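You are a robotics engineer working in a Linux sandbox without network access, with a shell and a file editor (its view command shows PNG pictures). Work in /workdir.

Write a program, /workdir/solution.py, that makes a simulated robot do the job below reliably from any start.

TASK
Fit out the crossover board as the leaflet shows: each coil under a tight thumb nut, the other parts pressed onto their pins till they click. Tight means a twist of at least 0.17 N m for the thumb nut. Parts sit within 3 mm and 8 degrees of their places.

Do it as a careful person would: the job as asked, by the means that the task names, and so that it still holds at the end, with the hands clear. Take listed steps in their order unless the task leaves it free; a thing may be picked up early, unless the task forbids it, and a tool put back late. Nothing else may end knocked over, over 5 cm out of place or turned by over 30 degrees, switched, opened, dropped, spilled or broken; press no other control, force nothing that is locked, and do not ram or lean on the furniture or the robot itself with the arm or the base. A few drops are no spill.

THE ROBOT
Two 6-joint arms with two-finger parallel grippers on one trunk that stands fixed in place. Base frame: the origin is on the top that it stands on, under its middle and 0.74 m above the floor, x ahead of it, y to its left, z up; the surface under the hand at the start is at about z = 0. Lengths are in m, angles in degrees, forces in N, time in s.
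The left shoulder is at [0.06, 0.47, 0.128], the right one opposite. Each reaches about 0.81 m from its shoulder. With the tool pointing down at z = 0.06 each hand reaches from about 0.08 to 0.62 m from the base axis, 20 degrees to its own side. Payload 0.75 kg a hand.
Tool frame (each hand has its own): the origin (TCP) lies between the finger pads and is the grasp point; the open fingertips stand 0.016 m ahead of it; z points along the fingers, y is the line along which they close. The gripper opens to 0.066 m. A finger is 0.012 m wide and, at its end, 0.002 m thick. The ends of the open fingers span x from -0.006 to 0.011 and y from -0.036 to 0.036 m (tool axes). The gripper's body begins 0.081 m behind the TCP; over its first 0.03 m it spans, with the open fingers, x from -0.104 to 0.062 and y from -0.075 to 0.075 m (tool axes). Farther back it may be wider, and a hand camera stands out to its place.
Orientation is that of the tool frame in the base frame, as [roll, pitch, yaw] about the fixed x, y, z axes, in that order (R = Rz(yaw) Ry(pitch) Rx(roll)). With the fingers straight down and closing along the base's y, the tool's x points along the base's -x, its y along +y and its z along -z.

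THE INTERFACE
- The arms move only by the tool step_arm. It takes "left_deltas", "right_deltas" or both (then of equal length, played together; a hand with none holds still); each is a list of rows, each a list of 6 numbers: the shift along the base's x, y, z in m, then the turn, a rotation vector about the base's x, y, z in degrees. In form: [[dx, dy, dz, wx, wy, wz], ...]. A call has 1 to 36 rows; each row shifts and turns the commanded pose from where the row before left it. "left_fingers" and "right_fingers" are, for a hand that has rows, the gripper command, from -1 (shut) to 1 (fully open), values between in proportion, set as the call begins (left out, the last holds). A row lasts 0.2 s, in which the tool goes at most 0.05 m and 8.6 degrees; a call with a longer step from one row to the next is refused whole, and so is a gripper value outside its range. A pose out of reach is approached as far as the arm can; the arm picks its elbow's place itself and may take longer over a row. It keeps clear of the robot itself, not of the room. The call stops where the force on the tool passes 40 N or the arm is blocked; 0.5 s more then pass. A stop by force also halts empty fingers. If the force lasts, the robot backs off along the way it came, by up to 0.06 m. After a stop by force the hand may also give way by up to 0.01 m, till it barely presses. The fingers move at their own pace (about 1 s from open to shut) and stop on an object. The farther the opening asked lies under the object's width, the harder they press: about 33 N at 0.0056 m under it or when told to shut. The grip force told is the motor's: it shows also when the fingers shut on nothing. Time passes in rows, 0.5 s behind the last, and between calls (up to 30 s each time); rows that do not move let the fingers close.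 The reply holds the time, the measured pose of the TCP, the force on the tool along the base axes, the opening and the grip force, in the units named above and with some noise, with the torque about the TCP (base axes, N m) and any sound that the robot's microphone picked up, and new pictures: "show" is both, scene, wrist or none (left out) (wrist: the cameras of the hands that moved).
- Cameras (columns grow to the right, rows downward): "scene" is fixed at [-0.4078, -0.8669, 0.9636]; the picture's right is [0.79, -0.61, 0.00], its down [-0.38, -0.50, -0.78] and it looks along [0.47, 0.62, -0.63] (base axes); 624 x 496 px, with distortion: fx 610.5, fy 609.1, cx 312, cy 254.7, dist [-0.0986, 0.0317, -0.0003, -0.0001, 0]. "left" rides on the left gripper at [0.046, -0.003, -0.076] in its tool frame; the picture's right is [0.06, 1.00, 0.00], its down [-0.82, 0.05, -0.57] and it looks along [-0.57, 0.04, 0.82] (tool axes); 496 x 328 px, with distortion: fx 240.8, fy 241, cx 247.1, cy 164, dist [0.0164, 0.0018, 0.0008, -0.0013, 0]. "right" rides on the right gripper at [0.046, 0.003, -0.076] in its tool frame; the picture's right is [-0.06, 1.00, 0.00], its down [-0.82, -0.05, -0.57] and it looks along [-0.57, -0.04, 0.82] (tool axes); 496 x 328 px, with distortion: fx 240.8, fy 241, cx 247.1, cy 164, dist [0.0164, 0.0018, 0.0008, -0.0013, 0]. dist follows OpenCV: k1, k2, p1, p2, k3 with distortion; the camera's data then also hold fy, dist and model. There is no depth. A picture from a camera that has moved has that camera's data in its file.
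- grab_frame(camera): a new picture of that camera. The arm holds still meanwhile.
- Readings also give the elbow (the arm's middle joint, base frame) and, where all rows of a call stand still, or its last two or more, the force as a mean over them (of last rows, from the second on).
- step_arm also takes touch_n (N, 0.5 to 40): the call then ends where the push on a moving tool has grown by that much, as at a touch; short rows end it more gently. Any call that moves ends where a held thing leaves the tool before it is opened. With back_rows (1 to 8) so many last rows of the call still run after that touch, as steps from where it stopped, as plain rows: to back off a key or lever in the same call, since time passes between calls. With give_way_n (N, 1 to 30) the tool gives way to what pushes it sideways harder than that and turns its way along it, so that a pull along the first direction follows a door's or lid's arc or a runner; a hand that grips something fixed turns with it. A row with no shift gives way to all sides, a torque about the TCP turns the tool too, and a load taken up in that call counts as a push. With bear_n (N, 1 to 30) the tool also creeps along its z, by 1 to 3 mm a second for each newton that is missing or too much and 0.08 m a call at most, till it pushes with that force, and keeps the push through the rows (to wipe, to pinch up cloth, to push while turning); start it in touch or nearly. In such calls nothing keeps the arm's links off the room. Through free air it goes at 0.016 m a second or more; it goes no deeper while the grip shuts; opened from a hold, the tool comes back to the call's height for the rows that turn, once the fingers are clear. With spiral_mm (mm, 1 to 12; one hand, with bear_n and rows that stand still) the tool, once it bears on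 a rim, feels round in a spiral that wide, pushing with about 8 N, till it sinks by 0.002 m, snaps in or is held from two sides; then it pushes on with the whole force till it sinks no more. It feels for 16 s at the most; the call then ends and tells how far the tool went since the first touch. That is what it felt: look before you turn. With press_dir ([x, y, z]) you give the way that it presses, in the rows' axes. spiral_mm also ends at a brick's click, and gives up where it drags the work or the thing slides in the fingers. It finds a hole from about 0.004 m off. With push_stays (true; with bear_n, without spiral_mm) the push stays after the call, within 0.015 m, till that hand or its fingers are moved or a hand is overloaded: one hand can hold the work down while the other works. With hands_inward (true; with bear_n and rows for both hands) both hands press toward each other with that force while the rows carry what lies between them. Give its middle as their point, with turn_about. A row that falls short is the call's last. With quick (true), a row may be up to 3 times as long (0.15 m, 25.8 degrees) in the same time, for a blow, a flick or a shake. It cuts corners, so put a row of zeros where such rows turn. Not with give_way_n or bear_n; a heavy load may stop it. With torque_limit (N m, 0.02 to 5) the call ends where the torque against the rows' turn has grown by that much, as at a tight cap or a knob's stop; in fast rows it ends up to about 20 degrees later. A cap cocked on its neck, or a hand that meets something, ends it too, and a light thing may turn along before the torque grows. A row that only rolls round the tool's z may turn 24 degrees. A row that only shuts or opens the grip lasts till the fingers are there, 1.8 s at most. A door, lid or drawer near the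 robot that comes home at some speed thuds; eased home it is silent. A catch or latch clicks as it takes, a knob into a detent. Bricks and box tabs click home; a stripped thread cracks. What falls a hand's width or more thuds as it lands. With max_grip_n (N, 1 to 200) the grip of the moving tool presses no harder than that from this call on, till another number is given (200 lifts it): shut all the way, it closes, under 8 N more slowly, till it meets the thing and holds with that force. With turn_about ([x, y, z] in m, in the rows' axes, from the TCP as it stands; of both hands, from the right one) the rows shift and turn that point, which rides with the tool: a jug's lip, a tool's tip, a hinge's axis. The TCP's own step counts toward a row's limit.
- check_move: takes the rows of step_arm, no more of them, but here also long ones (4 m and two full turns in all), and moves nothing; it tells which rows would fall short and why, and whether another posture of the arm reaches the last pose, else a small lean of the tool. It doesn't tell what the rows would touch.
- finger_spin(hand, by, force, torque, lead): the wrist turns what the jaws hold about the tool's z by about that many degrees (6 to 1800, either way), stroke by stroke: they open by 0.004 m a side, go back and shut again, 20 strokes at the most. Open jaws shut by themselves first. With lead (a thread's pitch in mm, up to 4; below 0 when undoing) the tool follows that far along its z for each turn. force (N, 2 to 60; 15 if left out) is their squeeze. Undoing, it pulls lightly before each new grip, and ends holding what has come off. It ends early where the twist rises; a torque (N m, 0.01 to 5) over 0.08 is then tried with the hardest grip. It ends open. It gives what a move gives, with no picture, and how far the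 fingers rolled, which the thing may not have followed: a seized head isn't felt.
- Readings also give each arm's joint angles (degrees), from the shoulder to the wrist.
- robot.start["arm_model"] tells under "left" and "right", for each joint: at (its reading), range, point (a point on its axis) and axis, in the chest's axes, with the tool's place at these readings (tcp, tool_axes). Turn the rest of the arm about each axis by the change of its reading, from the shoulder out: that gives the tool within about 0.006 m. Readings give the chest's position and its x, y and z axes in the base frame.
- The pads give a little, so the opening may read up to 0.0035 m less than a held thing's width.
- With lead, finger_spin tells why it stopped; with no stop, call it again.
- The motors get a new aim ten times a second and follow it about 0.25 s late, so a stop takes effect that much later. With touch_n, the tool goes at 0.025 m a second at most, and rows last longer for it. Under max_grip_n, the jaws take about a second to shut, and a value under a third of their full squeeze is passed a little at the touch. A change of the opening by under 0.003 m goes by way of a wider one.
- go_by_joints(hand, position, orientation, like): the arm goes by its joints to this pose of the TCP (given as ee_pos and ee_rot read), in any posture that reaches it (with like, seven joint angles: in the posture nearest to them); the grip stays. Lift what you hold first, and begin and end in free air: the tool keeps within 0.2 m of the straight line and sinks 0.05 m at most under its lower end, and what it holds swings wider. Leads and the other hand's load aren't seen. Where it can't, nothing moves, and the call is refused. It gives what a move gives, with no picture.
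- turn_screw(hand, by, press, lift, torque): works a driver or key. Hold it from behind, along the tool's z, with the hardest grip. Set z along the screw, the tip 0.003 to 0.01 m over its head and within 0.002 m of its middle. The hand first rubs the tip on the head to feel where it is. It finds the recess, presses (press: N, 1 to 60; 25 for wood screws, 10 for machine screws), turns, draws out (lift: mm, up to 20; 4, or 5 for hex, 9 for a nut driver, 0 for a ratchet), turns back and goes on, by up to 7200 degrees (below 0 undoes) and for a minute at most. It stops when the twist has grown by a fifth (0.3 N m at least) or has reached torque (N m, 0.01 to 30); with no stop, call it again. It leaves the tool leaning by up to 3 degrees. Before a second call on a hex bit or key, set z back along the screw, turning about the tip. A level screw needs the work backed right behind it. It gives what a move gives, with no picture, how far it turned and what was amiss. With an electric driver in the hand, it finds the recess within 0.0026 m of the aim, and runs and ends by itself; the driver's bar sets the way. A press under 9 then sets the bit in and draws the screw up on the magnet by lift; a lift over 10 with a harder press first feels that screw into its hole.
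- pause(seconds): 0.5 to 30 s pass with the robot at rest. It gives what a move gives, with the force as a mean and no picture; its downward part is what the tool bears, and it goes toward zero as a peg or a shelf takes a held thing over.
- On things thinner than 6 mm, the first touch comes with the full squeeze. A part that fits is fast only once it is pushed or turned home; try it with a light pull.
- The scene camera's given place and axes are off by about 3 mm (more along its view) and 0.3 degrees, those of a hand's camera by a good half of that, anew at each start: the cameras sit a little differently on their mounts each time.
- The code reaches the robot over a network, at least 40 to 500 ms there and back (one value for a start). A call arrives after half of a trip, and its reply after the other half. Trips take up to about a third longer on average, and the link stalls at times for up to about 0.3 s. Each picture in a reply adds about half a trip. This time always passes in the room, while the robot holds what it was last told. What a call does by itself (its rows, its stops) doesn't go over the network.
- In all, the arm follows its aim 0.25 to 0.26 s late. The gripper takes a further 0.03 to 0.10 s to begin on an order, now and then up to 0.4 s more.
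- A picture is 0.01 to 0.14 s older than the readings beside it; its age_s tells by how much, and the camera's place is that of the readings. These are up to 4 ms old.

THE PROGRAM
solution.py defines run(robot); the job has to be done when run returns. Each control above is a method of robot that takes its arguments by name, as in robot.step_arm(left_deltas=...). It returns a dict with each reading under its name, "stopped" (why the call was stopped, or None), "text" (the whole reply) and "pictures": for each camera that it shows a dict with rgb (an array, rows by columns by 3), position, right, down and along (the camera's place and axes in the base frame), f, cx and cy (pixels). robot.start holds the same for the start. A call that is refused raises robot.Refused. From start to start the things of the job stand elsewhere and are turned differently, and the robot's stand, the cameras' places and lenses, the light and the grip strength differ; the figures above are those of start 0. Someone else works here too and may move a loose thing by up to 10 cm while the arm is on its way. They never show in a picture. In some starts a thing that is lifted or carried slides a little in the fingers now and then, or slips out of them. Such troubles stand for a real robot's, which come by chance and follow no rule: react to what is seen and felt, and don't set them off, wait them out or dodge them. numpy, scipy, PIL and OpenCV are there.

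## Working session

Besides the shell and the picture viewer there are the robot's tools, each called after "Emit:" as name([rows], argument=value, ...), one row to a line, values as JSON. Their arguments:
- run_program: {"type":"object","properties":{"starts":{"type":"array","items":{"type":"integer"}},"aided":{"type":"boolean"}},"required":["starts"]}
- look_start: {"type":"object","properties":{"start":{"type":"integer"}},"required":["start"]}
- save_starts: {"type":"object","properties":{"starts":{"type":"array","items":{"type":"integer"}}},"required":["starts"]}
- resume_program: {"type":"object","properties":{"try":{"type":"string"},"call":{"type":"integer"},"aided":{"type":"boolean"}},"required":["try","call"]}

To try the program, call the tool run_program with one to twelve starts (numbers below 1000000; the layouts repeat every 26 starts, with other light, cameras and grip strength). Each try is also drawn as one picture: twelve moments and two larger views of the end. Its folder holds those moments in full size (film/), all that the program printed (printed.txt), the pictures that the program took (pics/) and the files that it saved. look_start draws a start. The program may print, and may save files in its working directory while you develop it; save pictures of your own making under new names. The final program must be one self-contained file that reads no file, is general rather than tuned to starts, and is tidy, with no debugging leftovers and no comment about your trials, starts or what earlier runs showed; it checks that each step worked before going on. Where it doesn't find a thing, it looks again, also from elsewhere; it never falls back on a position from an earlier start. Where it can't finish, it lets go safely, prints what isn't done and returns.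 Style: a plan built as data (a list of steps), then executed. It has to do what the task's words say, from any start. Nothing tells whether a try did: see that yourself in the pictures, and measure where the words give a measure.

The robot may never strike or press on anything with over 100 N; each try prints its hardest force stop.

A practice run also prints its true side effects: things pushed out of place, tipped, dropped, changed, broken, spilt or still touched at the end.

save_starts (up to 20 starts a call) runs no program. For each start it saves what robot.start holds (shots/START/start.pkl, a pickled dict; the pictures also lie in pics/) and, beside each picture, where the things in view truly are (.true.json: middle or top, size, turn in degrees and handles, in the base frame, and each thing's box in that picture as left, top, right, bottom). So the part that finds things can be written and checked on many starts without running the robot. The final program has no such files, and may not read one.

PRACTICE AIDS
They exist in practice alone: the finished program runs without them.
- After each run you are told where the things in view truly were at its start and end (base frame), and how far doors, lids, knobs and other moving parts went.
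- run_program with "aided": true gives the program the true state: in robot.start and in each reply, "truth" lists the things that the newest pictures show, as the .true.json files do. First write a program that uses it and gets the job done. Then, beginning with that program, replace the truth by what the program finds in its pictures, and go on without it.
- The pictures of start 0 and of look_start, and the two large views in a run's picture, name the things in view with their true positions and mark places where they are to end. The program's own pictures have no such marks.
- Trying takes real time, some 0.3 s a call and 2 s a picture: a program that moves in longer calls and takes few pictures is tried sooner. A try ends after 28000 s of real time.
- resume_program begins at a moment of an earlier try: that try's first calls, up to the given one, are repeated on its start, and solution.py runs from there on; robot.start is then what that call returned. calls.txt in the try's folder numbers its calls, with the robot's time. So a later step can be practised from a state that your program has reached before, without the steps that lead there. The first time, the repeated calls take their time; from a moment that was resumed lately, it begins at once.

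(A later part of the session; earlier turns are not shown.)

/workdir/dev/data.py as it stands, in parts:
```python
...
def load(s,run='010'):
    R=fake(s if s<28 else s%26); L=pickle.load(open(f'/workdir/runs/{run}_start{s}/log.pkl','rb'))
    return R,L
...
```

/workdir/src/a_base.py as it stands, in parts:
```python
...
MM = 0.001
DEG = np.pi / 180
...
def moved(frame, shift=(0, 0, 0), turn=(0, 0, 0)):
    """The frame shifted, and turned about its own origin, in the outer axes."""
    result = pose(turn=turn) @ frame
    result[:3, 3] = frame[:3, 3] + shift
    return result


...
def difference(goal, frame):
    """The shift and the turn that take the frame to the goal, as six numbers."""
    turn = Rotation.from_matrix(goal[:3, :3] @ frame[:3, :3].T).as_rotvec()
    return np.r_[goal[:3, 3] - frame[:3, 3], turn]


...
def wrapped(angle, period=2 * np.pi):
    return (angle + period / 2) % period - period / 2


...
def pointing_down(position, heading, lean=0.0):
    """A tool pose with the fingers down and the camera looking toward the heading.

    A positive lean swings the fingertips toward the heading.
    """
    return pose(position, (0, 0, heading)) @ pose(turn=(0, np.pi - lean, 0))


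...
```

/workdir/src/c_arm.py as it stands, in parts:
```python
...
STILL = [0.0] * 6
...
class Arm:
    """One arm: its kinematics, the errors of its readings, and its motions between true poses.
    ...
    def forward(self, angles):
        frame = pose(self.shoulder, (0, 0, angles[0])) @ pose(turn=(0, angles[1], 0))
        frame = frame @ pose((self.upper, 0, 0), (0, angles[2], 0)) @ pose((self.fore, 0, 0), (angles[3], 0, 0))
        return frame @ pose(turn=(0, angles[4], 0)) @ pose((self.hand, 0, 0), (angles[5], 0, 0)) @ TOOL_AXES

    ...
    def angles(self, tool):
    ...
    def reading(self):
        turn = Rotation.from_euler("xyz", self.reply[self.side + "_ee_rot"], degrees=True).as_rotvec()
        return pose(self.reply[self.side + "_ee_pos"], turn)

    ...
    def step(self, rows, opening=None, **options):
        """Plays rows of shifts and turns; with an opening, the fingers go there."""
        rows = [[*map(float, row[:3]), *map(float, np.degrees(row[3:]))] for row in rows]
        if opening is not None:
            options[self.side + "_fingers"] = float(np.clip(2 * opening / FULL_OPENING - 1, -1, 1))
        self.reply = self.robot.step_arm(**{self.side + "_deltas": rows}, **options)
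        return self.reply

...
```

```bash
cd /workdir; cat dev/trace.py dev/data.py dev/x1.py dev/mont.py; ls runs
```

```text
# ---- development tracer (not part of the final program)
import sys,pickle,time,traceback,functools
np.set_printoptions(suppress=True,linewidth=200,precision=1)
_LOG=[]; _ST=dict(depth=0,clock=0,job=None,calls=0,truth={})
def _p(*a): print('%6.1f'%_ST['clock'],' '*_ST['depth'],*a,file=_ST['f'],flush=True)
def _fr(f): return f'{f[:3,3]*1000} yaw {yaw_of(f)/DEG:.1f} tilt {np.degrees(f[:2,2])}'
def _d(x):
    if isinstance(x,Arm): return x.side
    if isinstance(x,Part): return f'{x.name}@{_fr(x.frame)}'
    if isinstance(x,Grasp): return f'G({x.arm.side} w{x.width*1000:.0f} c{x.cost:.1f})'
    if isinstance(x,np.ndarray) and x.shape==(4,4): return _fr(x)
    if isinstance(x,(tuple,list)): return '('+', '.join(map(_d,x[:6]))+')'
    if isinstance(x,(float,np.floating)): return f'{x:.4f}'
    if isinstance(x,(View,dict,Shape)): return '.'
    return str(x)
def _wrap(cls,name,pre=True):
    f=getattr(cls,name)
    @functools.wraps(f)
    def g(self,*a,**k):
        if pre: _p('>',name,*map(_d,a))
        _ST['depth']+=1
        try: r=f(self,*a,**k)
        except Setback as e: _ST['depth']-=1; _p('!',name,e); raise
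        _ST['depth']-=1
        if r is not None: _p('<',name,_d(r))
        return r
    setattr(cls,name,g)
_step=Arm.step
def _tstep(self,rows,opening=None,**o):
    r=_step(self,rows,opening,**o); _ST['clock']=r['clock']; _ST['calls']+=1; t=self.tool(); s=self.side
    ex=[l for l in r['text'].split('\n') if not l.startswith(('left_','right_','chest','clock','left joints','right joints'))]
    _p(f"{_ST['calls']}.",s[0],len(rows),{k:v for k,v in o.items() if k!='press_dir'} or '','' if opening is None else f'o{opening*1000:.0f}',t[:3,3]*1000,'t',np.degrees(t[:2,2]),'h%.1f'%(heading_of(t)/DEG),'F',*r[s+'_contact_force'],'Tz',r[s+'_wrist_torque'][2],'w%.1f'%(self.opening()*1000),r[s+'_grip_force'],r['stopped'] or '',ex or '')
    _LOG.append(dict(tag='step',side=s,rows=np.array(rows),opening=opening,o=o,r={k:v for k,v in r.items() if k not in('pictures',)},tool=t,goal=_ST.get('goal'),offsets=self.offsets))
    return r
Arm.step=_tstep
_rt=Arm.rows_through
def _trt(self,path,pace): _ST['goal']=path[-1]; return _rt(self,path,pace)
Arm.rows_through=_trt
_settle=Arm.settle
def _tsettle(self,goal,**k):
    e0=difference(goal,self.tool()); n=_ST['calls']; _ST['depth']+=2; _settle(self,goal,**k); _ST['depth']-=2
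    sc=[1000]*3+[57.3]*3; _p('settle',e0*sc,'->',difference(goal,self.tool())*sc,_ST['calls']-n)
Arm.settle=_tsettle
_look=Arm.look
def _tlook(self):
    v=_look(self); _ST['calls']+=1; n=sum(e['tag']=='view' for e in _LOG); _p(f"{_ST['calls']}.",'look',n)
    _LOG.append(dict(tag='view',side=self.side,call=_ST['calls'],png=cv2.imencode('.png',v.rgb.astype(np.uint8))[1],told=v.told,opening=v.opening,camera=v.camera,tool=v.tool,mount=self.mount,
        held=None if self.load is None else self.held.copy(),load=self.load and self.load.name,by=[f.name for f in traceback.extract_stack()[-9:-1] if f.name!='g'],parts=[(p.name,p.frame.copy(),p.place) for p in _ST['job'].bench.parts],truth=_ST.get('last')))
    return v
Arm.look=_tlook
_find_at=find_at
def find_at(shape,views,spot,turns,*a,**k):
    r=_find_at(shape,views,spot,turns,*a,**k)
    if len(views)<=2 and r[1] is not None and sys._getframe(1).f_code.co_name not in('identify','<listcomp>','<genexpr>'): _p('find_at %.2f'%r[0],_fr(r[1]),'moved',(r[1][:3,3]-spot)*1000)
    return r
_fit_print=fit_print
def fit_print(view,*a,**k):
    r=_fit_print(view,*a,**k); _p('print',r[1],difference(r[0],view.camera)*([1000]*3+[57.3]*3)); return r
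_ih=Job.in_hand
def _tih(self,arm,view):
    h=arm.held; r=_ih(self,arm,view); _p('in_hand',r[:3,3]*1000,'change',difference(r,h)*([1000]*3+[57.3]*3)); return r
Job.in_hand=_tih
for _n,_f in list(vars(Job).items()):
    if callable(_f) and not isinstance(_f,staticmethod) and _n not in _QUIET and not _n.startswith('_'): _wrap(Job,_n)
_init=Job.__init__
def _tinit(self,robot): _init(self,robot); _ST['job']=self
Job.__init__=_tinit
_ident=Bench.identify
def _tident(self,*a,**k):
    n=len(self.parts); r=_ident(self,*a,**k)
    for p in self.parts[n:]: _p('found',_d(p))
    return r
Bench.identify=_tident
_run=run
def run(robot):
    _ST['f']=open('out.txt','w'); t0=time.process_time()
    class P:
        def __getattr__(s,k): return getattr(robot,k)
        def grab_frame(s,camera):
            r=robot.grab_frame(camera=camera); _ST['last']=r.get('truth')
            if camera=='scene': _ST['calls']+=1
            return r
    try: _run(P())
    except Exception: _p(traceback.format_exc()); print(traceback.format_exc()[-400:])
    finally:
        j=_ST['job']; _p('cpu',time.process_time()-t0)
        _LOG.append(dict(tag='end',B=j.bench.board,leaflet=j.bench.leaflet,offsets=[a.offsets for a in j.arms],mounts=[a.mount for a in j.arms],start={k:v for k,v in robot.start.items() if k!='truth'}))
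        pickle.dump(_LOG,open('log.pkl','wb'))
import pickle,sys,glob,os,time
sys.path.insert(0,'/workdir/dev')
for _f in sorted(glob.glob('/workdir/src/[a-z]_*.py')): exec(compile(open(_f).read(),_f,'exec'))
from mont import montage
np.set_printoptions(suppress=True,linewidth=170,precision=2)
STARTS=[0,1,3,4,5,6,7,10,11,19,24,25]
def fake(s):
    class R: start=pickle.load(open(f'/workdir/shots/{s}/start.pkl','rb'))
    return R
def view_of(e,R):
    p=dict(R.start['pictures'][e['side']]); p['rgb']=e['rgb']
    v=View(p); v.told=e['told']; v.opening=e['opening']; v.camera=e['camera']; v.tool=e['tool']; v.mask_fingers(e['mount']); v.e=e
    return v
def load(s,run='010'):
    R=fake(s if s<28 else s%26); L=pickle.load(open(f'/workdir/runs/{run}_start{s}/log.pkl','rb'))
    return R,L
def true_frame(t): return standing(*t['centre'][:2],0,t['yaw']*DEG)
def inview(v,t):
    c=np.array(t['centre'])
    ring=c+np.array([[i*t['size'][0]/1.6,j*t['size'][0]/1.6,k*t['size'][2]/2] for i in(-1,1) for j in (-1,1) for k in (-1,1)])
    return v.sees(v.project(ring)).all()
def crop(v,shape,frames,size=160,k=0.8,label=None):
    c=transform(frames[0],shape.size[2]/2*UP); depth=(c-v.camera[:3,3])@v.camera[:3,2]; half=v.lens[0,0]/depth*max(shape.size)*k
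    p=v.project(c); z=size/2/half
    M=np.array([[z,0,size/2-z*p[0]],[0,z,size/2-z*p[1]]])
    im=cv2.warpAffine(v.rgb,M,(size,size),flags=cv2.INTER_CUBIC); im=np.ascontiguousarray((np.clip(im/255,0,1)**0.7*255).astype(np.uint8)[...,::-1])
    for f,col in zip(frames,((0,255,0),(0,0,255),(255,0,255))):
        pts,_,rim=shape.outline(f,v)
        for q in v.project(transform(f,pts))@M[:,:2].T+M[:,2]: cv2.circle(im,tuple(np.round(q).astype(int).tolist()),0,col,-1)
    if label: cv2.putText(im,label,(2,12),0,0.4,(0,255,255),1,cv2.LINE_AA)
    return im
PLAN_ALL=PLAN
_id=Job.identify
def run(robot):
    job = Job(robot)
    job.find_board()
    job.survey()
    for step in [PLAN[i] for i in (1,4,6,8)]:
        for _ in range(2):
            try:
                job.do(step)
                break
            except Setback as setback:
                print(f"{step.name} for {step.place}: {setback}")
                job.recover()
    for arm in job.arms:
        job.go(arm, job.home(arm))
import cv2, numpy as np, sys
def montage(ims, cols, scale=1.0, labels=None):
    out=[]
    h=max(i.shape[0] for i in ims); w=max(i.shape[1] for i in ims)
    for k,i in enumerate(ims):
        c=np.zeros((h,w,3),np.uint8); c[:i.shape[0],:i.shape[1]]=i
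        if scale!=1: c=cv2.resize(c,None,fx=scale,fy=scale,interpolation=cv2.INTER_AREA if scale<1 else cv2.INTER_CUBIC)
        if labels is not None: cv2.putText(c,str(labels[k]),(4,16),cv2.FONT_HERSHEY_SIMPLEX,0.5,(0,255,255),1,cv2.LINE_AA)
        out.append(c)
    while len(out)%cols: out.append(np.zeros_like(out[0]))
    return np.vstack([np.hstack(out[i:i+cols]) for i in range(0,len(out),cols)])
002_start1
004_start0
005_start0
005_start26
006_start0
007_start2
008_start2
009_start2
010_start0
010_start1
010_start10
010_start11
010_start19
010_start24
010_start25
010_start3
010_start4
010_start5
010_start6
010_start7
011_start1
011_start5
011_start6
011_start7
```

View /workdir/start0/pics/000_scene.png

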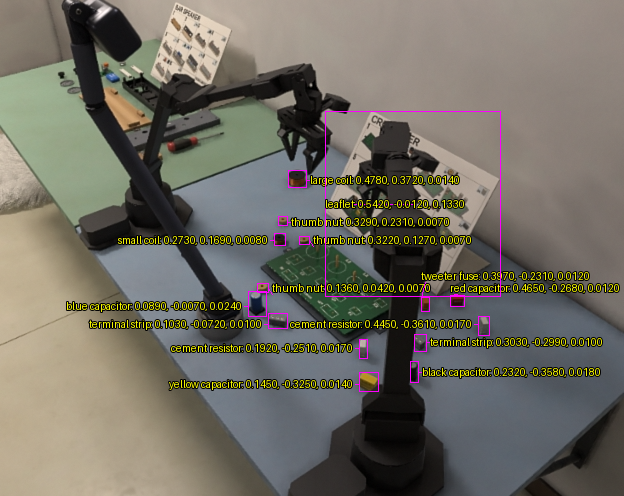

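```bash
cd /workdir; grep -n "> do" runs/011_start7/out.txt; awk 'NR>=60' runs/011_start7/out.txt | sed -n '/> do Step(action=.slide/,/> do Step(action=.press/p' | sed 's/  */ /g' | cut -c1-230 | head -130
```

```text
90: 105.4  > do Step(action='slide_on', name='medium coil', place='L2')
130: 179.4  > do Step(action='screw_on', name='thumb nut', place='L2')
186: 252.5  > do Step(action='press_on', name='cement resistor', place='R1')
229: 294.6  > do Step(action='press_on', name='black capacitor', place='C2')
289: 351.5  > do Step(action='press_on', name='black capacitor', place='C2')
 105.4 > do Step(action='slide_on', name='medium coil', place='L2')
 105.4 > fetch medium coil@[125.4 300. -0.8] yaw 0.5 tilt [0. 0.] [356.1 33.9 22. ] yaw -89.1 tilt [0. 0.]
 105.4 > choose medium coil@[125.4 300. -0.8] yaw 0.5 tilt [0. 0.] [356.1 33.9 22. ] yaw -89.1 tilt [0. 0.]
 105.4 < choose (G(left w40 c0.7), [356.1 33.9 22. ] yaw 0.9 tilt [0. 0.], True)
 105.4 > inspect G(left w40 c0.7) medium coil@[125.4 300. -0.8] yaw 0.5 tilt [0. 0.]
 139.2 66. l 15 o66 [126.2 299.8 84.3] t [ 0.5 -0.7] h-59.8 F 0.2 -1.0 5.3 Tz -0.05 w65.9 0.0 
 139.2 67. look 30
 139.2 find_at 0.99 [125.8 299.4 -0.8] yaw 1.7 tilt [-0. 0.] moved [ 0.4 -0.5 -0. ]
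 139.2 < inspect True
 139.2 > grip G(left w40 c0.7) medium coil@[125.8 299.4 -0.8] yaw 1.7 tilt [-0. 0.]
 141.1 68. l 5 o51 [125.4 300.3 45.5] t [0. 0.2] h-58.2 F 0.4 -0.2 5.2 Tz 0.03 w51.0 0.0 
 141.1 settle [ 0.4 -0.8 0.6 -0.2 0. -0.2] -> [ 0.4 -0.8 0.6 -0.2 0. -0.2] 0
 143.0 69. l 6 {'touch_n': 10} [125.8 298.5 21.9] t [-0.1 -0.1] h-58.1 F 0.6 -2.0 5.4 Tz -0.02 w51.0 0.0 
 143.0 settle [-0. 0.9 0.3 0.1 -0.1 -0.2] -> [-0. 0.9 0.3 0.1 -0.1 -0.2] 0
 144.0 70. l 1 {'max_grip_n': 200} o0 [125.8 298.6 21.7] t [-0.1 -0. ] h-58.1 F -0.6 -0.9 5.5 Tz -0.02 w39.5 22.0 
 144.0 < fetch (left, [356.1 33.9 22. ] yaw 0.9 tilt [0. 0.])
 144.0 > slide_on left [356.1 33.9 22. ] yaw 0.9 tilt [0. 0.] Step(action='slide_on', name='medium coil', place='L2')
 144.0 > hover left [356.1 33.9 22. ] yaw 0.9 tilt [0. 0.] 0.0400
 148.2 71. l 17 [354.2 35.3 87.6] t [-0.5 0.6] h-59.0 F 0.3 0.0 2.9 Tz 0.05 w39.5 22.1 
 148.2 72. look 31
 148.2 in_hand [-2.5 -0. 23.9] change [-3.2 -0. 1.4 0.3 -5.9 0.1]
 148.2 print 170 [ 0.1 0.4 -0. -0.1 0. -0. ]
 149.5 73. l 2 [356.3 36. 81.7] t [-3.3 5.3] h-59.0 F -11.6 16.8 -3.4 Tz 0.02 w39.5 22.2 
 150.5 74. l 2 [356.7 33.6 84.4] t [-2.8 5.6] h-58.6 F -10.5 16.7 -3.5 Tz -0.02 w39.5 21.8 
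 151.5 75. l 2 [356.6 32.2 83.6] t [-2.8 5.3] h-58.8 F 6.8 -10.5 1.2 Tz -0.01 w39.5 22.1 
 152.6 76. l 2 [355.7 33.6 83.8] t [-3. 5.6] h-58.8 F 2.8 -3.8 -1.3 Tz -0.03 w39.5 22.1 
 153.6 77. l 2 [354.8 33.8 84. ] t [-3.2 5.7] h-58.8 F 0.2 -0.5 -3.2 Tz -0.02 w39.5 21.9 
 154.6 78. l 2 [355. 33.2 85.8] t [-3.1 5.5] h-58.8 F 3.7 -4.8 -2.2 Tz 0.01 w39.5 21.9 
 154.6 settle [-0.3 -2.2 4.2 0. -0.4 0.3] -> [ 1.1 0.6 0.1 -0.2 -0.2 -0. ] 5
 154.6 < hover [356.1 33.7 45.9] yaw 121.3 tilt [-2.9 5.3]
 154.6 > lower left [356.1 33.7 45.9] yaw 121.3 tilt [-2.9 5.3]
 155.8 79. l 9 {'touch_n': 6} [356.4 32.4 83.1] t [-2.8 5.3] h-58.8 F 7.2 -11.6 2.5 Tz 0.02 w39.5 22.2 stopped in row 3 (left hand): the force on the tool changed by as much as was asked; the commanded pose now lies on the row's l
 155.8 < lower 0.0371
 175.8 80. l 2 {'bear_n': 8, 'spiral_mm': 3} [357.1 31.5 38.9] t [-1.2 3.8] h-60.1 F -10.2 15.6 10.2 Tz -0.18 w39.4 21.9 ['the left tool went since the first touch: [-0.0007, -0.0007, -0.0042]']
 175.8 > lower left [356.1 33.7 45.9] yaw 121.3 tilt [-2.9 5.3]
 176.7 81. l 1 {'touch_n': 6} [357.1 32.1 39. ] t [-2.3 4.5] h-59.4 F -7.6 9.9 3.8 Tz -0.06 w39.4 22.4 
 176.7 < lower -0.0070
 176.7 > release left
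 177.7 82. l 1 o50 [361.2 35.2 38.8] t [-2.8 4.7] h-58.7 F -6.5 11.1 3.7 Tz 0.01 w50.1 0.0 
 179.4 83. l 5 [354. 35.4 67.9] t [-3.9 7. ] h-59.2 F -1.3 1.3 -6.1 Tz 0.02 w50.4 0.0 
 179.4 > do Step(action='screw_on', name='thumb nut', place='L2')
 179.4 > fetch thumb nut@[470. 245.3 0. ] yaw 4.2 tilt [ 0. -0.] [356.1 33.9 44. ] yaw -89.1 tilt [0. 0.]
 179.4 > choose thumb nut@[470. 245.3 0. ] yaw 4.2 tilt [ 0. -0.] [356.1 33.9 44. ] yaw -89.1 tilt [0. 0.]
 179.4 < choose (G(left w25 c0.1), [356.1 33.9 44. ] yaw -29.1 tilt [0. 0.], True)
 179.4 > inspect G(left w25 c0.1) thumb nut@[470. 245.3 0. ] yaw 4.2 tilt [ 0. -0.]
 183.5 84. l 12 o66 [473.4 240.5 89.8] t [ 2.5 -0.3] h-15.7 F 1.6 -1.8 4.6 Tz -0.03 w66.0 0.1 
 183.5 85. look 32
 183.5 find_at 1.00 [470.7 244.4 0.1] yaw 2.3 tilt [ 0. -0.] moved [ 0.6 -0.9 0. ]
 183.5 < inspect True
 183.5 > grip G(left w25 c0.1) thumb nut@[470.7 244.4 0.1] yaw 2.3 tilt [ 0. -0.]
 185.8 86. l 7 o36 [467.7 244. 37.1] t [ 0.1 -0. ] h-17.7 F 1.9 -2.6 4.2 Tz 0.02 w36.0 0.0 
 186.9 87. l 2 [467.3 245.9 33.7] t [-0.8 0.5] h-17.8 F -10.7 6.2 -0.5 Tz 0.01 w36.0 0.1 
 187.9 88. l 2 [468.7 246. 34.6] t [-0.7 0.4] h-17.9 F -5.2 2.8 -0.6 Tz -0.02 w36.0 0.0 
 189.0 89. l 2 [471.2 244.5 36.6] t [-0.1 0.1] h-17.9 F -3.3 1.9 -0.8 Tz 0.01 w36.0 0.1 
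 189.0 settle [3. 0.5 0.9 0. 0.1 0.1] -> [-0.6 -0. 1.5 -0.1 -0.1 0.2] 3
 190.6 90. l 5 {'touch_n': 10} [475.9 242.3 30. ] t [ 1.3 -0.7] h-17.6 F 3.0 -2.0 4.7 Tz 0.02 w36.0 0.0 
 191.8 91. l 3 [471.1 244.7 18.1] t [ 0.1 -0.1] h-17.6 F -2.0 0.7 2.5 Tz 0.02 w36.0 0.1 
 192.9 92. l 2 [470. 245.2 18. ] t [-0. 0.1] h-17.6 F 0.3 0.8 0.2 Tz 0.02 w36.0 0.1 
 192.9 settle [-5.2 2.1 -9.9 0.7 1.3 -0. ] -> [ 0.6 -0.8 2. -0.1 -0. -0.1] 2
 193.9 93. l 1 {'max_grip_n': 200} o0 [469.6 245.5 17.9] t [-0.2 0.1] h-17.6 F -2.8 1.7 1.1 Tz -0.03 w23.8 22.1 
 193.9 < fetch (left, [356.1 33.9 44. ] yaw -29.1 tilt [0. 0.])
 193.9 > screw_on left [356.1 33.9 44. ] yaw -29.1 tilt [0. 0.] Step(action='screw_on', name='thumb nut', place='L2')
 193.9 > hover left [356.1 33.9 44. ] yaw -29.1 tilt [0. 0.] 0.0180
 197.0 94. l 12 [354.7 33.5 92.2] t [-0.2 -0. ] h-49.0 F 1.4 -2.7 3.7 Tz 0.01 w23.8 22.1 
 197.0 95. look 33
 197.0 in_hand [-7. 0.2 23.7] change [-5.6 0.2 5.9 0. -8.6 0.1]
 197.0 print 186 [ 0.1 0.3 0.2 -0.1 0.1 -0. ]
 198.6 96. l 3 [353.2 37.9 80.5] t [-5.8 7.3] h-49.0 F -11.8 17.1 -2.6 Tz -0.01 w23.8 22.0 
 199.6 97. l 2 [354.3 35.1 85.6] t [-6. 6.9] h-49.0 F -11.9 17.2 -3.2 Tz -0.04 w23.8 22.1 
 200.6 98. l 2 [355.3 34.9 83.5] t [-5.9 6.9] h-49.0 F 6.2 -8.2 1.0 Tz 0.0 w23.8 22.5 
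 201.7 99. l 2 [353.5 38.2 77. ] t [-6.2 7.6] h-49.0 F 13.9 -21.0 0.9 Tz 0.02 w23.8 21.9 
 202.7 100. l 2 [354.4 37.1 85.6] t [-5.6 6.8] h-49.0 F 12.5 -18.5 -0.5 Tz -0.02 w23.7 22.4 
 203.7 101. l 2 [354. 37.1 86. ] t [-5.6 6.8] h-49.0 F -1.3 2.6 -6.5 Tz -0.01 w23.7 22.1 
 203.7 settle [ 0.7 -1.8 5.9 -0.5 -0.2 0. ] -> [-0.1 -1.1 0.4 -0.1 0.1 0. ] 5
 203.7 < hover [353.9 36.1 68.3] yaw 131.1 tilt [-5.7 6.7]
 203.7 > lower left [353.9 36.1 68.3] yaw 131.1 tilt [-5.7 6.7]
 204.9 102. l 5 {'touch_n': 6} [354.8 35. 84.5] t [-5.3 6.3] h-48.9 F 6.5 -10.0 1.5 Tz 0.01 w23.7 21.9 stopped in row 3 (left hand): the force on the tool changed by as much as was asked; the commanded pose now lies on the row's l
 204.9 < lower 0.0161
 209.5 103. l 2 {'bear_n': 6, 'spiral_mm': 3} [356.3 34.9 67.8] t [-4.5 5.2] h-48.7 F 3.8 -6.2 3.6 Tz 0.0 w23.3 22.4 stopped in row 2 (left hand): it sank and bears again, or is held from two sides; the commanded pose is now the m
 212.1 104. l 10 {'torque_limit': 0.3, 'bear_n': 3} o0 [359. 31.5 64.9] t [-4.9 5.6] h138.8 F -5.7 7.5 7.4 Tz 0.08 w23.4 22.3 
 213.1 105. l 1 o33 [360.3 34.9 61.9] t [-5.4 6.2] h138.9 F -3.6 6.4 5.7 Tz 0.06 w33.4 0.1 
 217.3 106. l 18 [331.7 9.1 57.9] t [-5.2 4.8] h100.1 F -4.2 -4.0 -3.9 Tz -0.78 w34.0 1.4 
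 218.6 107. l 1 o0 [337.5 18.9 55.8] t [-5.9 6.1] h105.8 F 2.7 -14.8 5.3 Tz -0.04 w0.0 17.1 
 224.5 108. l 18 {'torque_limit': 0.3, 'bear_n': 3} o0 [334. 20.4 47.6] t [-6.5 6.9] h136.2 F -5.6 -2.3 3.8 Tz -0.02 w0.0 17.3 
 225.9 109. l 1 o33 [321.5 10.9 47.5] t [-6.3 6.4] h133.8 F -4.7 -10.4 3.4 Tz -0.26 w30.6 0.1 
 230.2 110. l 18 [315.3 9.3 44.1] t [-6.9 6.4] h104.2 F -10.9 -0.7 0.3 Tz -0.09 w31.0 0.1 
 231.2 111. l 1 o0 [330.1 18.5 43. ] t [-6.7 6.6] h106.4 F 1.7 -15.9 4.8 Tz -0.06 w0.0 16.6 
 237.4 112. l 18 {'torque_limit': 0.3, 'bear_n': 3} o0 [330.3 19.8 40.2] t [-6.5 7.6] h135.8 F 2.6 -17.6 8.8 Tz -0.04 w0.0 16.9 
 238.8 113. l 1 o33 [318.5 9.4 40.2] t [-6.2 6.7] h133.7 F -0.3 -20.4 4.7 Tz -0.19 w30.3 0.1 
 243.1 114. l 18 [315.3 8.3 42.4] t [-6.4 6. ] h103.8 F -11.0 -1.6 2.2 Tz -0.13 w30.7 0.1 
 244.7 115. l 1 o0 [330.4 17.7 42.4] t [-6.1 6.4] h106.4 F -6.9 -1.4 2.6 Tz 0.02 w0.0 17.7 
 248.9 116. l 18 {'torque_limit': 0.3, 'bear_n': 3} o0 [321.3 17.4 38.7] t [-8. 6.9] h-87.8 F 10.6 -19.4 3.5 Tz 0.0 w0.0 17.6 stopped in row 12 (left hand): the torque grew by the amount asked; the commanded pose is now the measur
 250.1 117. l 3 [321.3 17.5 38.7] t [-8. 6.9] h-87.7 F 9.8 -18.5 2.0 Tz 0.02 w0.0 17.3 
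 250.1 > release left
 251.1 118. l 1 o11 [316.5 17. 39.6] t [-8.4 7.2] h-88.0 F 5.1 -13.3 3.7 Tz -0.02 w10.1 0.0 
 252.5 119. l 4 [326.6 21.2 75.5] t [-8.5 7.6] h-87.1 F -4.3 6.9 -5.2 Tz -0.03 w11.1 0.1 
 252.5 > do Step(action='press_on', name='cement resistor', place='R1')
```

```bash
cd /workdir; cat > dev/t_joint.py <<'E'
from data import *
s=int(sys.argv[1]); run=sys.argv[2]
R,L=load(s,run); end=L[-1]
class RR: start=end['start']
arms={k:Arm(RR,k) for k in('left','right')}
a=arms['left']; print(a.upper,a.fore,a.hand,a.zeros/DEG,a.ranges/DEG)
def jac(a,q):
    T=a.forward(q); return np.stack([difference(a.forward(q+d),T)/1e-6 for d in np.eye(6)*1e-6],1)
cmd={k:arms[k].reading() for k in arms}
n=0
for e in L:
    if e['tag']!='step': continue
    k=e['side']; a=arms[k]; a.reply=e['r']; n+=1
    for row in e['rows']: cmd[k]=moved(cmd[k],row[:3],np.radians(row[3:]) if False else row[3:])
    q=a.angles(a.reading()); qc=a.angles(cmd[k])
    tau=jac(a,q).T@np.r_[e['r'][k+'_contact_force'],e['r'][k+'_wrist_torque']]
    if int(sys.argv[3])<=n<=int(sys.argv[4]): print(n,k[0],len(e['rows']),'q',np.round(q/DEG,1),'lag',wrapped(qc-q)/DEG,'tau',tau,'S' if e['r']['stopped'] else '')
    if e['r']['stopped'] or 'bear_n' in e['o']: cmd[k]=a.reading()
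E
cd dev; OMP_NUM_THREADS=1 python3 t_joint.py 7 011 1 62; python3 - <<'E'
import pickle
L=pickle.load(open('/workdir/runs/011_start7/log.pkl','rb'))
seen=set()
for e in L:
    if e['tag']=='step' and e['r']['stopped'] and e['r']['stopped'][20:] not in seen: seen.add(e['r']['stopped'][20:]); print(e['r']['stopped'])
print([e for e in L if e['tag']=='step'][50]['r']['text'])
E
```

```text
0.305869007910249 0.2999934165944313 0.19972636280671616 [ 0.   78.8  11.17  0.    0.    0.  ] [[-175.  175.]
 [-104.   70.]
 [   2.  178.]
 [-175.  175.]
 [-105.  126.]
 [-175.  175.]]
1 l 14 q [ -17.1 -102.   113.8   -0.5   78.4  -16.9] lag [-0.64  0.42  0.82  0.51 -1.51 -0.84] tau [-0.09 -0.1  -2.58 -0.   -1.23  0.02] 
2 r 10 q [  17.8 -102.   114.     0.4   77.9   17.7] lag [-0.02  0.47  0.63 -0.42 -1.07  0.07] tau [ 0.17 -0.28 -2.21  0.24 -1.02  0.02] 
3 l 13 q [-56.4 -46.7  50.2  -7.7  92.  -56.5] lag [-0.04  0.96 -1.48 -0.07  0.59 -0.01] tau [-0.23  1.5   4.2   0.27  2.8   0.02] 
4 l 13 q [-57.4 -61.3  75.3  -1.1  77.7  12.3] lag [-0.56 -0.85  0.27  1.16 -0.99 -0.21] tau [ 0.03 -0.1  -3.96 -0.07 -2.69 -0.01] 
5 l 10 q [-61.8 -36.4  35.2  -0.4  90.3  28.6] lag [-0.33 -0.16  0.51  1.05 -1.25 -0.11] tau [ 0.23 -0.02  1.25  0.01  1.5  -0.02] 
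6 l 24 q [ -63.4  -48.7   60.1    0.5   81.5 -113. ] lag [ 0.28 -0.69 -0.69 -0.81 -0.11  0.18] tau [ 0.02 -0.28 -4.6   0.1  -3.49  0.04] 
7 l 17 q [ -16.7 -101.4  111.9   -2.1   80.3  -16.4] lag [-0.63  0.62  0.42  0.71 -0.83 -0.83] tau [ 0.07 -0.34 -2.91 -0.02 -1.88 -0.01] 
8 r 12 q [ 54.2 -52.6  60.4   7.6  88.2  53.6] lag [ 0.04  0.89 -1.66  0.23  0.96  0.04] tau [ 0.27  0.89  3.46 -0.24  2.17 -0.02] 
9 r 13 q [ 55.3 -65.8  81.6   0.9  75.7 -14.8] lag [ 0.56 -0.98  0.28 -0.98 -0.47  0.6 ] tau [-0.62 -0.   -3.37 -0.2  -2.23 -0.01] 
10 r 8 q [ 60.  -44.   49.2   0.5  84.1 -30. ] lag [ 0.7  -0.03 -0.34 -1.16 -0.28  0.5 ] tau [-0.01 -1.11 -0.99  0.06 -0.19  0.07] 
11 r 24 q [ 61.8 -53.7  67.4  -0.4  79.3 111.4] lag [-0.11 -1.47  0.79  0.86 -1.03 -0.15] tau [ 0.02 -0.63 -3.58 -0.04 -2.28 -0.06] 
12 r 19 q [ 65.9 -56.6  49.5   8.  112.3  -0.4] lag [ 0.77  0.07 -0.71 -0.71  0.18  0.29] tau [ 0.12  1.03  2.76 -0.22  1.47  0.04] 
13 r 7 q [ 47.1 -57.4  52.4   6.  109.3  -0.5] lag [ 0.61 -0.81 -0.33 -0.85 -0.18  0.19] tau [ 0.14  1.24  1.55  0.02  0.71 -0.05] 
14 r 7 q [ 26.9 -58.2  52.4   5.9 108.9  -0.8] lag [ 0.57 -0.68 -0.27 -0.87 -0.08  0.28] tau [ 0.27  0.89  1.5   0.09  0.65 -0.03] 
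15 r 7 q [  7.1 -58.4  52.    5.7 109.2  -0.4] lag [ 0.38 -0.32  0.18 -0.7  -0.24 -0.04] tau [-0.08  0.88  2.78 -0.27  1.65  0.01] 
16 r 7 q [-11.3 -57.8  51.7   6.  109.2  -0.9] lag [ 0.61 -0.52  0.77 -0.78 -0.35  0.18] tau [-0.13  1.03  3.16 -0.31  1.82  0.04] 
17 r 10 q [ -8.2 -93.2  97.2   6.  105.4  -0.8] lag [ 1.14 -0.55  0.75 -0.66 -0.33  0.79] tau [-0.29  0.04 -2.21 -0.16 -1.52 -0.  ] 
18 r 7 q [ 15.4 -94.1  98.5   5.9 105.3  -0.2] lag [ 0.82  0.36 -0.3  -0.58 -0.54  0.53] tau [ 0.23  0.14  2.26 -0.12  1.34  0.01] 
19 r 7 q [ 36.8 -93.5  97.8   5.8 105.   -0.8] lag [ 0.67  0.53 -0.53 -0.59 -0.36  0.36] tau [-0.03  0.26  2.05 -0.12  1.07 -0.03] 
20 r 7 q [ 58.2 -93.5  97.6   5.9 105.   -1.1] lag [ 1.09  0.63 -0.47 -0.7  -0.21  0.51] tau [ 0.27  0.26  2.18  0.05  0.9  -0.06] 
21 r 7 q [ 80.7 -93.4  97.3   5.6 105.4  -1. ] lag [ 1.06  0.73 -0.27 -0.53 -0.48  0.53] tau [ 0.    0.26  2.12 -0.04  0.99 -0.02] 
22 r 7 q [101.5 -93.2  97.6   5.7 105.3  -1.1] lag [ 1.19  0.62 -0.33 -0.44 -0.59  0.61] tau [-0.    0.06  1.99 -0.05  1.28  0.04] 
23 r 29 q [  15.9 -102.7  115.4    5.5   78.8   17.5] lag [ 0.54  0.64 -0.26 -0.47 -0.58  1.04] tau [0.18 0.46 2.36 0.07 1.38 0.05] 
24 l 12 q [-71.4 -58.   53.7   0.6 103.5  -2. ] lag [ 0.07  0.32 -0.28  1.09 -0.28  0.57] tau [-0.05  1.46  3.88 -0.14  2.15  0.  ] 
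25 l 7 q [-51.1 -58.   52.9   1.  104.1  -0.9] lag [-0.09  0.85 -0.94  1.06 -0.12  0.09] tau [ 0.09  1.4   4.04 -0.01  2.37  0.05] 
26 l 7 q [-30.8 -57.5  52.2   1.1 104.5  -1.1] lag [-0.63  0.66 -0.7   0.84 -0.43 -0.33] tau [-0.05  0.94  3.7  -0.04  2.5  -0.01] 
27 l 7 q [-11.3 -57.9  52.7   0.9 104.3  -1.1] lag [-0.71  0.57 -0.33  0.84 -0.78 -0.65] tau [-0.06  1.21  3.48 -0.05  2.01  0.03] 
28 l 7 q [  6.6 -57.9  52.9   1.  103.8  -1.4] lag [-0.68  0.39 -0.11  0.77 -0.69 -0.66] tau [-0.09  0.47  2.12 -0.04  1.46  0.01] 
29 l 10 q [  3.8 -92.8  97.2   0.9 100.1  -1.6] lag [-1.07 -0.06  0.95  0.66 -0.88 -0.81] tau [ 0.12  0.15 -2.78  0.2  -1.99  0.01] 
30 l 7 q [-19.8 -93.6  98.4   0.7 100.4  -1.9] lag [-0.52  0.5   0.43  0.9  -1.21 -0.23] tau [ 0.4   0.12  0.78  0.32 -0.02 -0.  ] 
31 l 7 q [-41.  -93.4  98.1   1.  100.4  -1.1] lag [-0.45  0.51  0.54  0.92 -1.51 -0.17] tau [0.17 0.11 0.76 0.09 0.44 0.01] 
32 l 7 q [-62.8 -93.3  98.    0.9 100.1  -0.9] lag [-0.52  0.41  0.75  1.   -1.49 -0.23] tau [ 0.01  0.02 -1.77 -0.06 -0.64 -0.03] 
33 l 7 q [-85.3 -93.1  98.2   1.  100.   -1.3] lag [-0.17  0.13  0.74  0.97 -1.39  0.01] tau [-0.04  0.48 -1.3   0.04 -0.94 -0.04] 
34 l 6 q [-106.1  -93.3   98.1    1.    99.9   -1.1] lag [-0.18 -0.05  0.87  0.96 -1.13  0.01] tau [ 0.03  0.26 -1.98  0.06 -1.2   0.02] 
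35 l 15 q [ -70.1 -106.5  134.1    1.2   58.6  -10.5] lag [-0.55  2.11  0.67  1.07 -2.05 -1.46] tau [-0.08 -0.79 -1.55  0.07  0.    0.06] 
36 l 5 q [ -70.2 -100.3  138.4    1.1   49.   -12.2] lag [-0.4   2.56  0.22  1.08 -2.2  -1.29] tau [ 0.09 -0.8  -1.18  0.03  0.11 -0.03] 
37 l 6 q [-70.1 -95.6 140.6   0.8  41.9 -11.9] lag [-0.4   2.64  0.09  1.37 -2.05 -1.37] tau [-0.05 -0.99 -1.79  0.05 -0.2   0.03] 
38 l 1 q [-70.  -95.5 140.6   0.8  41.9 -11.9] lag [-0.43  2.55  0.12  1.4  -2.08 -1.43] tau [-0.19 -1.06 -1.42 -0.14 -0.12  0.02] 
39 l 17 q [-57.  -41.   49.3   0.8  79.5   1.9] lag [-0.14  0.92 -0.92  0.97 -0.45 -0.33] tau [ 0.18 -1.27 -0.64  0.01  0.23 -0.05] 
40 l 2 q [-57.  -35.7  41.1   1.2  87.8   2. ] lag [-0.41  1.24 -2.38  1.26  0.52 -0.72] tau [-0.2   2.58  5.38 -0.24  3.79 -0.02] 
41 l 2 q [-57.3 -35.1  39.5   1.8  88.8   1.2] lag [-0.36  0.91 -2.08  1.02  0.37 -0.44] tau [ 0.21  2.51  5.1  -0.06  3.6   0.01] 
42 l 2 q [-57.3 -35.1  39.6   1.6  88.4   1.4] lag [-0.3   0.48 -1.74  0.97  0.55 -0.37] tau [-0.05 -0.96 -2.86  0.11 -2.2   0.01] 
43 l 2 q [-57.3 -35.2  39.7   1.6  88.7   1.4] lag [-0.23  0.14 -1.54  0.91  0.4  -0.3 ] tau [ 0.11  0.2  -0.95  0.06 -1.23  0.02] 
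44 l 2 q [-57.3 -35.2  39.7   1.5  88.9   1.3] lag [-0.14 -0.18 -1.36  0.95  0.04 -0.21] tau [-0.08  1.61  0.72  0.04 -0.23  0.01] 
45 l 2 q [-57.3 -35.2  39.4   1.5  89.1   1.3] lag [-0.02 -0.46 -0.89  1.   -0.46 -0.11] tau [ 0.26  1.08 -0.54  0.09 -1.06 -0.01] 
46 l 9 q [-57.3 -35.1  39.6   1.6  88.4   1.3] lag [ 0.05  0.47  5.33  0.96 -7.59 -0.23] tau [-0.17 -1.73 -3.51 -0.08 -2.43 -0.01] S
47 l 2 q [-57.5 -35.1  48.    2.1  77.9   2.3] lag [ 0.18 -0.02 -8.39 -0.51 10.55 -0.92] tau [-0.16 -4.02  1.81 -0.07  3.53  0.17] 
48 l 1 q [-57.2 -34.2  46.4   1.5  79.7   2. ] lag [-0.    0.28 -1.04  0.02  1.78 -0.64] tau [-0.55 -1.22  1.88 -0.01  2.2   0.05] 
49 l 1 q [-56.6 -33.8  45.7   1.3  80.5   2. ] lag [-0.63 -0.14 -0.32  0.21  0.98 -0.62] tau [ 0.44 -1.1   2.02  0.13  2.31 -0.02] 
50 l 5 q [-57.3 -33.8  40.3   1.6  88.4   1.7] lag [-0.54 -2.35 -0.89  0.16  0.75 -0.23] tau [-0.18  3.1   1.85 -0.09 -0.02 -0.03] 
51 l 12 q [-30.6 -54.5  71.8   2.   67.3 -15.3] lag [-0.31 -1.14  0.95 -0.02  0.21  0.02] tau [-0.4  -2.02 -1.78 -0.13 -0.26  0.03] 
52 l 7 q [-30.2 -50.6  76.1   1.   61.3 -12.6] lag [-0.04 -0.76  0.18 -0.11  0.74  0.25] tau [-0.6  -1.98 -1.86 -0.16 -0.35 -0.01] 
53 l 2 q [-30.  -49.9  75.6   1.   62.1 -12.4] lag [ 0.01 -1.03 -0.28 -0.16  0.58  0.27] tau [ 0.06  1.14  3.94 -0.02  2.19 -0.01] 
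54 l 2 q [-29.9 -49.8  75.3   1.   62.3 -12.2] lag [-0.02 -1.34 -0.47 -0.22  0.29  0.09] tau [-0.08  1.1   2.37  0.01  1.44  0.03] 
55 l 2 q [-29.9 -49.9  74.9   0.9  62.  -12.1] lag [-0.07 -1.62 -0.28 -0.19  0.23 -0.14] tau [ 0.02  1.04  1.77  0.05  1.07 -0.  ] 
56 l 5 q [-29.9 -49.4  75.6   1.   59.3 -12.4] lag [-0.13 -0.94  0.62 -0.24  0.11 -0.13] tau [-0.11 -2.35 -2.26 -0.05 -0.51 -0.02] 
57 l 3 q [-29.9 -48.5  76.5   0.9  58.8 -12.3] lag [-0.2  -1.09  0.46 -0.22  0.57 -0.14] tau [-0.16 -1.18 -0.2  -0.09  0.17 -0.02] 
58 l 2 q [-29.9 -48.6  76.6   1.   58.9 -12.4] lag [-0.23 -1.15  0.13 -0.26  0.9  -0.07] tau [ 0.42 -0.4  -0.32  0.11 -0.29 -0.03] 
59 l 1 q [-29.9 -48.5  76.6   0.9  59.1 -12.4] lag [-0.26 -1.19  0.17 -0.21  0.71 -0.13] tau [ 0.02 -0.43  0.54  0.01  0.37  0.03] 
60 l 12 q [-57.1 -41.3  49.    0.7  79.4  -8.1] lag [-0.2  -0.47 -0.04  0.02  0.35 -0.12] tau [-0.15 -1.81 -1.58 -0.03 -0.36 -0.01] 
61 l 3 q [-56.8 -33.4  37.4   0.2  92.3  -7.9] lag [-0.17 -0.57 -1.   -0.18  0.87 -0.11] tau [-0.26  2.17  5.01 -0.05  3.8   0.  ] 
62 l 2 q [-56.7 -32.9  35.4  -0.1  93.6  -7.8] lag [-0.22 -1.16 -0.06  0.01  0.24 -0.16] tau [-0.32  2.4   5.05 -0.01  3.82  0.03] 
stopped in row 3 (left hand): the force on the tool changed by as much as was asked; the commanded pose now lies on the row's line, as far along as the tool got
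stopped in row 2 (left hand): it sank and bears again, or is held from two sides; the commanded pose is now the measured one
stopped in row 12 (left hand): the torque grew by the amount asked; the commanded pose is now the measured one
stopped in row 2 (right hand): it sank and bears again, or is held from two sides; the commanded pose is now the measured one
stopped in row 3 (right hand): the force on the tool changed by as much as was asked; the commanded pose now lies on the row's line, as far along as the tool got
clock: 183.5
left_ee_pos: [0.4788, 0.2294, 0.089]
left_ee_rot: [179.6, 5.7, 164.0]
left_contact_force: [1.6, -1.8, 4.6]
left_wrist_torque: [0.11, 0.27, -0.03]
left_grip_width: 0.066
left_grip_force: 0.1
left_joint angles: [30.6, 24.3, 0.0, 82.9, -2.0, 67.4, 15.3]
left_elbow: [0.2123, 0.3782, 0.3757]
right_ee_pos: [0.269, -0.3913, 0.1628]
right_ee_rot: [175.2, -2.7, 177.1]
right_contact_force: [-0.4, 0.5, -0.2]
right_wrist_torque: [0.01, 0.0, 0.03]
right_grip_width: 0.0662
right_grip_force: 0.2
right_joint angles: [15.8, -23.8, 0.0, 126.3, 5.5, 78.6, 17.6]
right_elbow: [-0.0032, -0.4874, 0.4239]
left joints allow a turn about the tool's z of: [190.0, -160.0]
chest position: [0.0, 0.0, 0.1281]
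chest axes: [[1.0, 0.0, 0.0], [0.0, 1.0, 0.0], [0.0, 0.0, 1.0]]
```

```bash
cd /workdir; cat > dev/x2.py <<'E'
import pickle
def run(robot):
    arm=Arm(robot,'left'); LOG=[]; rng=np.random.default_rng(0)
    def rec(tag,cmd,r,**k): LOG.append(dict(tag=tag,cmd=cmd.copy(),r={a:b for a,b in r.items() if a!='pictures'},**k))
    try:
      robot.step_arm(right_deltas=[[-0.01,-0.04,0,0,0,0]]*6)
      for name,p,h in (('far',(0.356,0.034,0.13),-50),('mid',(0.40,0.30,0.11),-20),('near',(0.15,0.25,0.11),-60)):
        cmd=pointing_down(p,h*DEG)
        r=robot.go_by_joints(hand='left',position=list(map(float,p)),orientation=Rotation.from_matrix(cmd[:3,:3]).as_euler('xyz',degrees=True).tolist())
        arm.reply=r; rec((name,'goto'),cmd,r)
        for i in range(2): rec((name,'pause'),cmd,robot.pause(seconds=2))
        def to(goal,n,tag,still=0):
            nonlocal cmd
            d=difference(goal,cmd)/n; r=arm.step([d]*n+[STILL]*still); cmd=goal; rec(tag,cmd,r,n=n,still=still)
        q=arm.angles(cmd); home=cmd
        for j in range(6):
            st=0.25 if j<3 else 0.4
            for d in [1]*6+[-1]*12+[1]*6:
                q=q.copy(); q[j]+=d*st*DEG; to(arm.forward(q),1,(name,j))
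        for i in range(50):
            sc=rng.choice([1,3,8])*MM
            goal=moved(cmd,rng.normal(size=3)*sc-(cmd-home)[:3,3]*0.3)
            to(goal,int(rng.choice([1,2,4])),(name,'rand'),int(rng.choice([0,1,3])))
    finally:
        pickle.dump((LOG,{k:v for k,v in robot.start.items() if k not in('truth',)}),open('log.pkl','wb'))
E
cat src/a_base.py src/b_board.py src/c_arm.py dev/x2.py > solution.py
```

```text
(no output)
```

Emit:
run_program(starts=[0,1,3])

```text
start 0: the program ran to its end; ended at 697 s after 592 calls; force stops 0; side effects: none; picture: runs/012_start0/film.png
truly, at the start (base frame, m): large coil middle [0.478, 0.372, 0.014], turned 171.0 degrees; small coil middle [0.273, 0.169, 0.008], turned 30.0 degrees; thumb nut middle [0.322, 0.127, 0.007], turned -179.0 degrees; thumb nut middle [0.329, 0.231, 0.007], turned 107.0 degrees; thumb nut middle [0.136, 0.042, 0.007], turned 28.0 degrees; blue capacitor middle [0.089, -0.007, 0.024], turned -176.0 degrees; black capacitor middle [0.232, -0.358, 0.018], turned -144.0 degrees; yellow capacitor middle [0.145, -0.325, 0.014], turned -70.0 degrees; red capacitor middle [0.465, -0.268, 0.012], turned -37.0 degrees; tweeter fuse middle [0.397, -0.231, 0.012], turned -123.0 degrees; cement resistor middle [0.445, -0.361, 0.017], turned 56.0 degrees; cement resistor middle [0.192, -0.251, 0.017], turned -136.0 degrees; terminal strip middle [0.103, -0.072, 0.01], turned 128.0 degrees; terminal strip middle [0.303, -0.299, 0.01], turned -91.0 degrees; leaflet middle [0.542, -0.012, 0.133], turned -90.0 degrees
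truly, at the end (base frame, m): large coil middle [0.478, 0.372, 0.014], turned 171.0 degrees; small coil middle [0.273, 0.169, 0.008], turned 30.0 degrees; thumb nut middle [0.322, 0.127, 0.007], turned -179.0 degrees; thumb nut middle [0.329, 0.231, 0.007], turned 107.0 degrees; thumb nut middle [0.136, 0.042, 0.007], turned 28.0 degrees; blue capacitor middle [0.089, -0.007, 0.024], turned -176.0 degrees; black capacitor middle [0.232, -0.358, 0.018], turned -144.0 degrees; red capacitor middle [0.465, -0.268, 0.012], turned -37.0 degrees; tweeter fuse middle [0.397, -0.231, 0.012], turned -123.0 degrees; cement resistor middle [0.445, -0.361, 0.017], turned 56.0 degrees; terminal strip middle [0.103, -0.072, 0.01], turned 128.0 degrees; terminal strip middle [0.303, -0.299, 0.01], turned -91.0 degrees; leaflet middle [0.542, -0.012, 0.133], turned -90.0 degrees

start 1: the program ran to its end; ended at 572 s after 592 calls; force stops 0; side effects: none; picture: runs/012_start1/film.png
truly, at the start (base frame, m): large coil middle [0.453, 0.388, 0.014], turned -175.0 degrees; medium coil middle [0.343, 0.29, 0.011], turned -58.0 degrees; small coil middle [0.212, 0.214, 0.008], turned 153.0 degrees; thumb nut middle [0.387, 0.215, 0.007], turned -163.0 degrees; thumb nut middle [0.452, 0.02, 0.007], turned 47.0 degrees; thumb nut middle [0.474, 0.288, 0.007], turned 55.0 degrees; blue capacitor middle [0.306, -0.231, 0.024], turned -38.0 degrees; black capacitor middle [0.136, -0.145, 0.018], turned -92.0 degrees; yellow capacitor middle [0.382, -0.274, 0.014], turned -72.0 degrees; red capacitor middle [0.364, -0.321, 0.012], turned 165.0 degrees; tweeter fuse middle [0.462, -0.193, 0.012], turned -30.0 degrees; cement resistor middle [0.451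, -0.246, 0.017], turned -18.0 degrees; cement resistor middle [0.319, -0.334, 0.017], turned 75.0 degrees; terminal strip middle [0.447, -0.085, 0.01], turned 96.0 degrees; terminal strip middle [0.385, -0.4, 0.01], turned 134.0 degrees; leaflet middle [0.59, -0.075, 0.133], turned -91.0 degrees
truly, at the end (base frame, m): large coil middle [0.453, 0.388, 0.014], turned -175.0 degrees; medium coil middle [0.343, 0.29, 0.011], turned -58.0 degrees; small coil middle [0.212, 0.214, 0.008], turned 153.0 degrees; thumb nut middle [0.387, 0.215, 0.007], turned -163.0 degrees; thumb nut middle [0.452, 0.02, 0.007], turned 47.0 degrees; thumb nut middle [0.474, 0.288, 0.007], turned 55.0 degrees; blue capacitor middle [0.306, -0.231, 0.024], turned -38.0 degrees; black capacitor middle [0.136, -0.145, 0.018], turned -92.0 degrees; yellow capacitor middle [0.382, -0.274, 0.014], turned -72.0 degrees; red capacitor middle [0.364, -0.321, 0.012], turned 165.0 degrees; tweeter fuse middle [0.462, -0.193, 0.012], turned -30.0 degrees; cement resistor middle [0.451, -0.246, 0.017], turned -18.0 degrees; cement resistor middle [0.319, -0.334, 0.017], turned 75.0 degrees; terminal strip middle [0.447, -0.085, 0.01], turned 96.0 degrees; terminal strip middle [0.385, -0.4, 0.01], turned 134.0 degrees

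start 3: the program ran to its end; ended at 714 s after 592 calls; force stops 0; side effects: none; picture: runs/012_start3/film.png
truly, at the start (base frame, m): large coil middle [0.148, 0.021, 0.014], turned 166.0 degrees; medium coil middle [0.402, 0.391, 0.011], turned -10.0 degrees; small coil middle [0.368, 0.28, 0.008], turned 170.0 degrees; thumb nut middle [0.437, 0.173, 0.007], turned 4.0 degrees; thumb nut middle [0.322, 0.477, 0.007], turned 70.0 degrees; thumb nut middle [0.165, 0.253, 0.007], turned -73.0 degrees; blue capacitor middle [0.403, -0.326, 0.024], turned 28.0 degrees; black capacitor middle [0.482, -0.125, 0.018], turned -162.0 degrees; yellow capacitor middle [0.059, -0.115, 0.014], turned -141.0 degrees; red capacitor middle [0.311, -0.273, 0.012], turned 27.0 degrees; tweeter fuse middle [0.449, 0.064, 0.012], turned 110.0 degrees; cement resistor middle [0.482, -0.323, 0.017], turned -81.0 degrees; cement resistor middle [0.407, -0.196, 0.017], turned -176.0 degrees; terminal strip middle [0.47, -0.06, 0.01], turned 9.0 degrees; terminal strip middle [0.366, -0.436, 0.01], turned -82.0 degrees; leaflet middle [0.625, -0.016, 0.133], turned -92.0 degrees
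truly, at the end (base frame, m): large coil middle [0.148, 0.021, 0.014], turned 166.0 degrees; medium coil middle [0.402, 0.391, 0.011], turned -10.0 degrees; small coil middle [0.368, 0.28, 0.008], turned 170.0 degrees; thumb nut middle [0.437, 0.173, 0.007], turned 4.0 degrees; thumb nut middle [0.322, 0.477, 0.007], turned 70.0 degrees; thumb nut middle [0.165, 0.253, 0.007], turned -73.0 degrees; blue capacitor middle [0.403, -0.326, 0.024], turned 28.0 degrees; black capacitor middle [0.482, -0.125, 0.018], turned -162.0 degrees; yellow capacitor middle [0.059, -0.115, 0.014], turned -141.0 degrees; red capacitor middle [0.311, -0.273, 0.012], turned 27.0 degrees; tweeter fuse middle [0.449, 0.064, 0.012], turned 110.0 degrees; cement resistor middle [0.482, -0.323, 0.017], turned -81.0 degrees; cement resistor middle [0.407, -0.196, 0.017], turned -176.0 degrees; terminal strip middle [0.47, -0.06, 0.01], turned 9.0 degrees; terminal strip middle [0.366, -0.436, 0.01], turned -82.0 degrees
```

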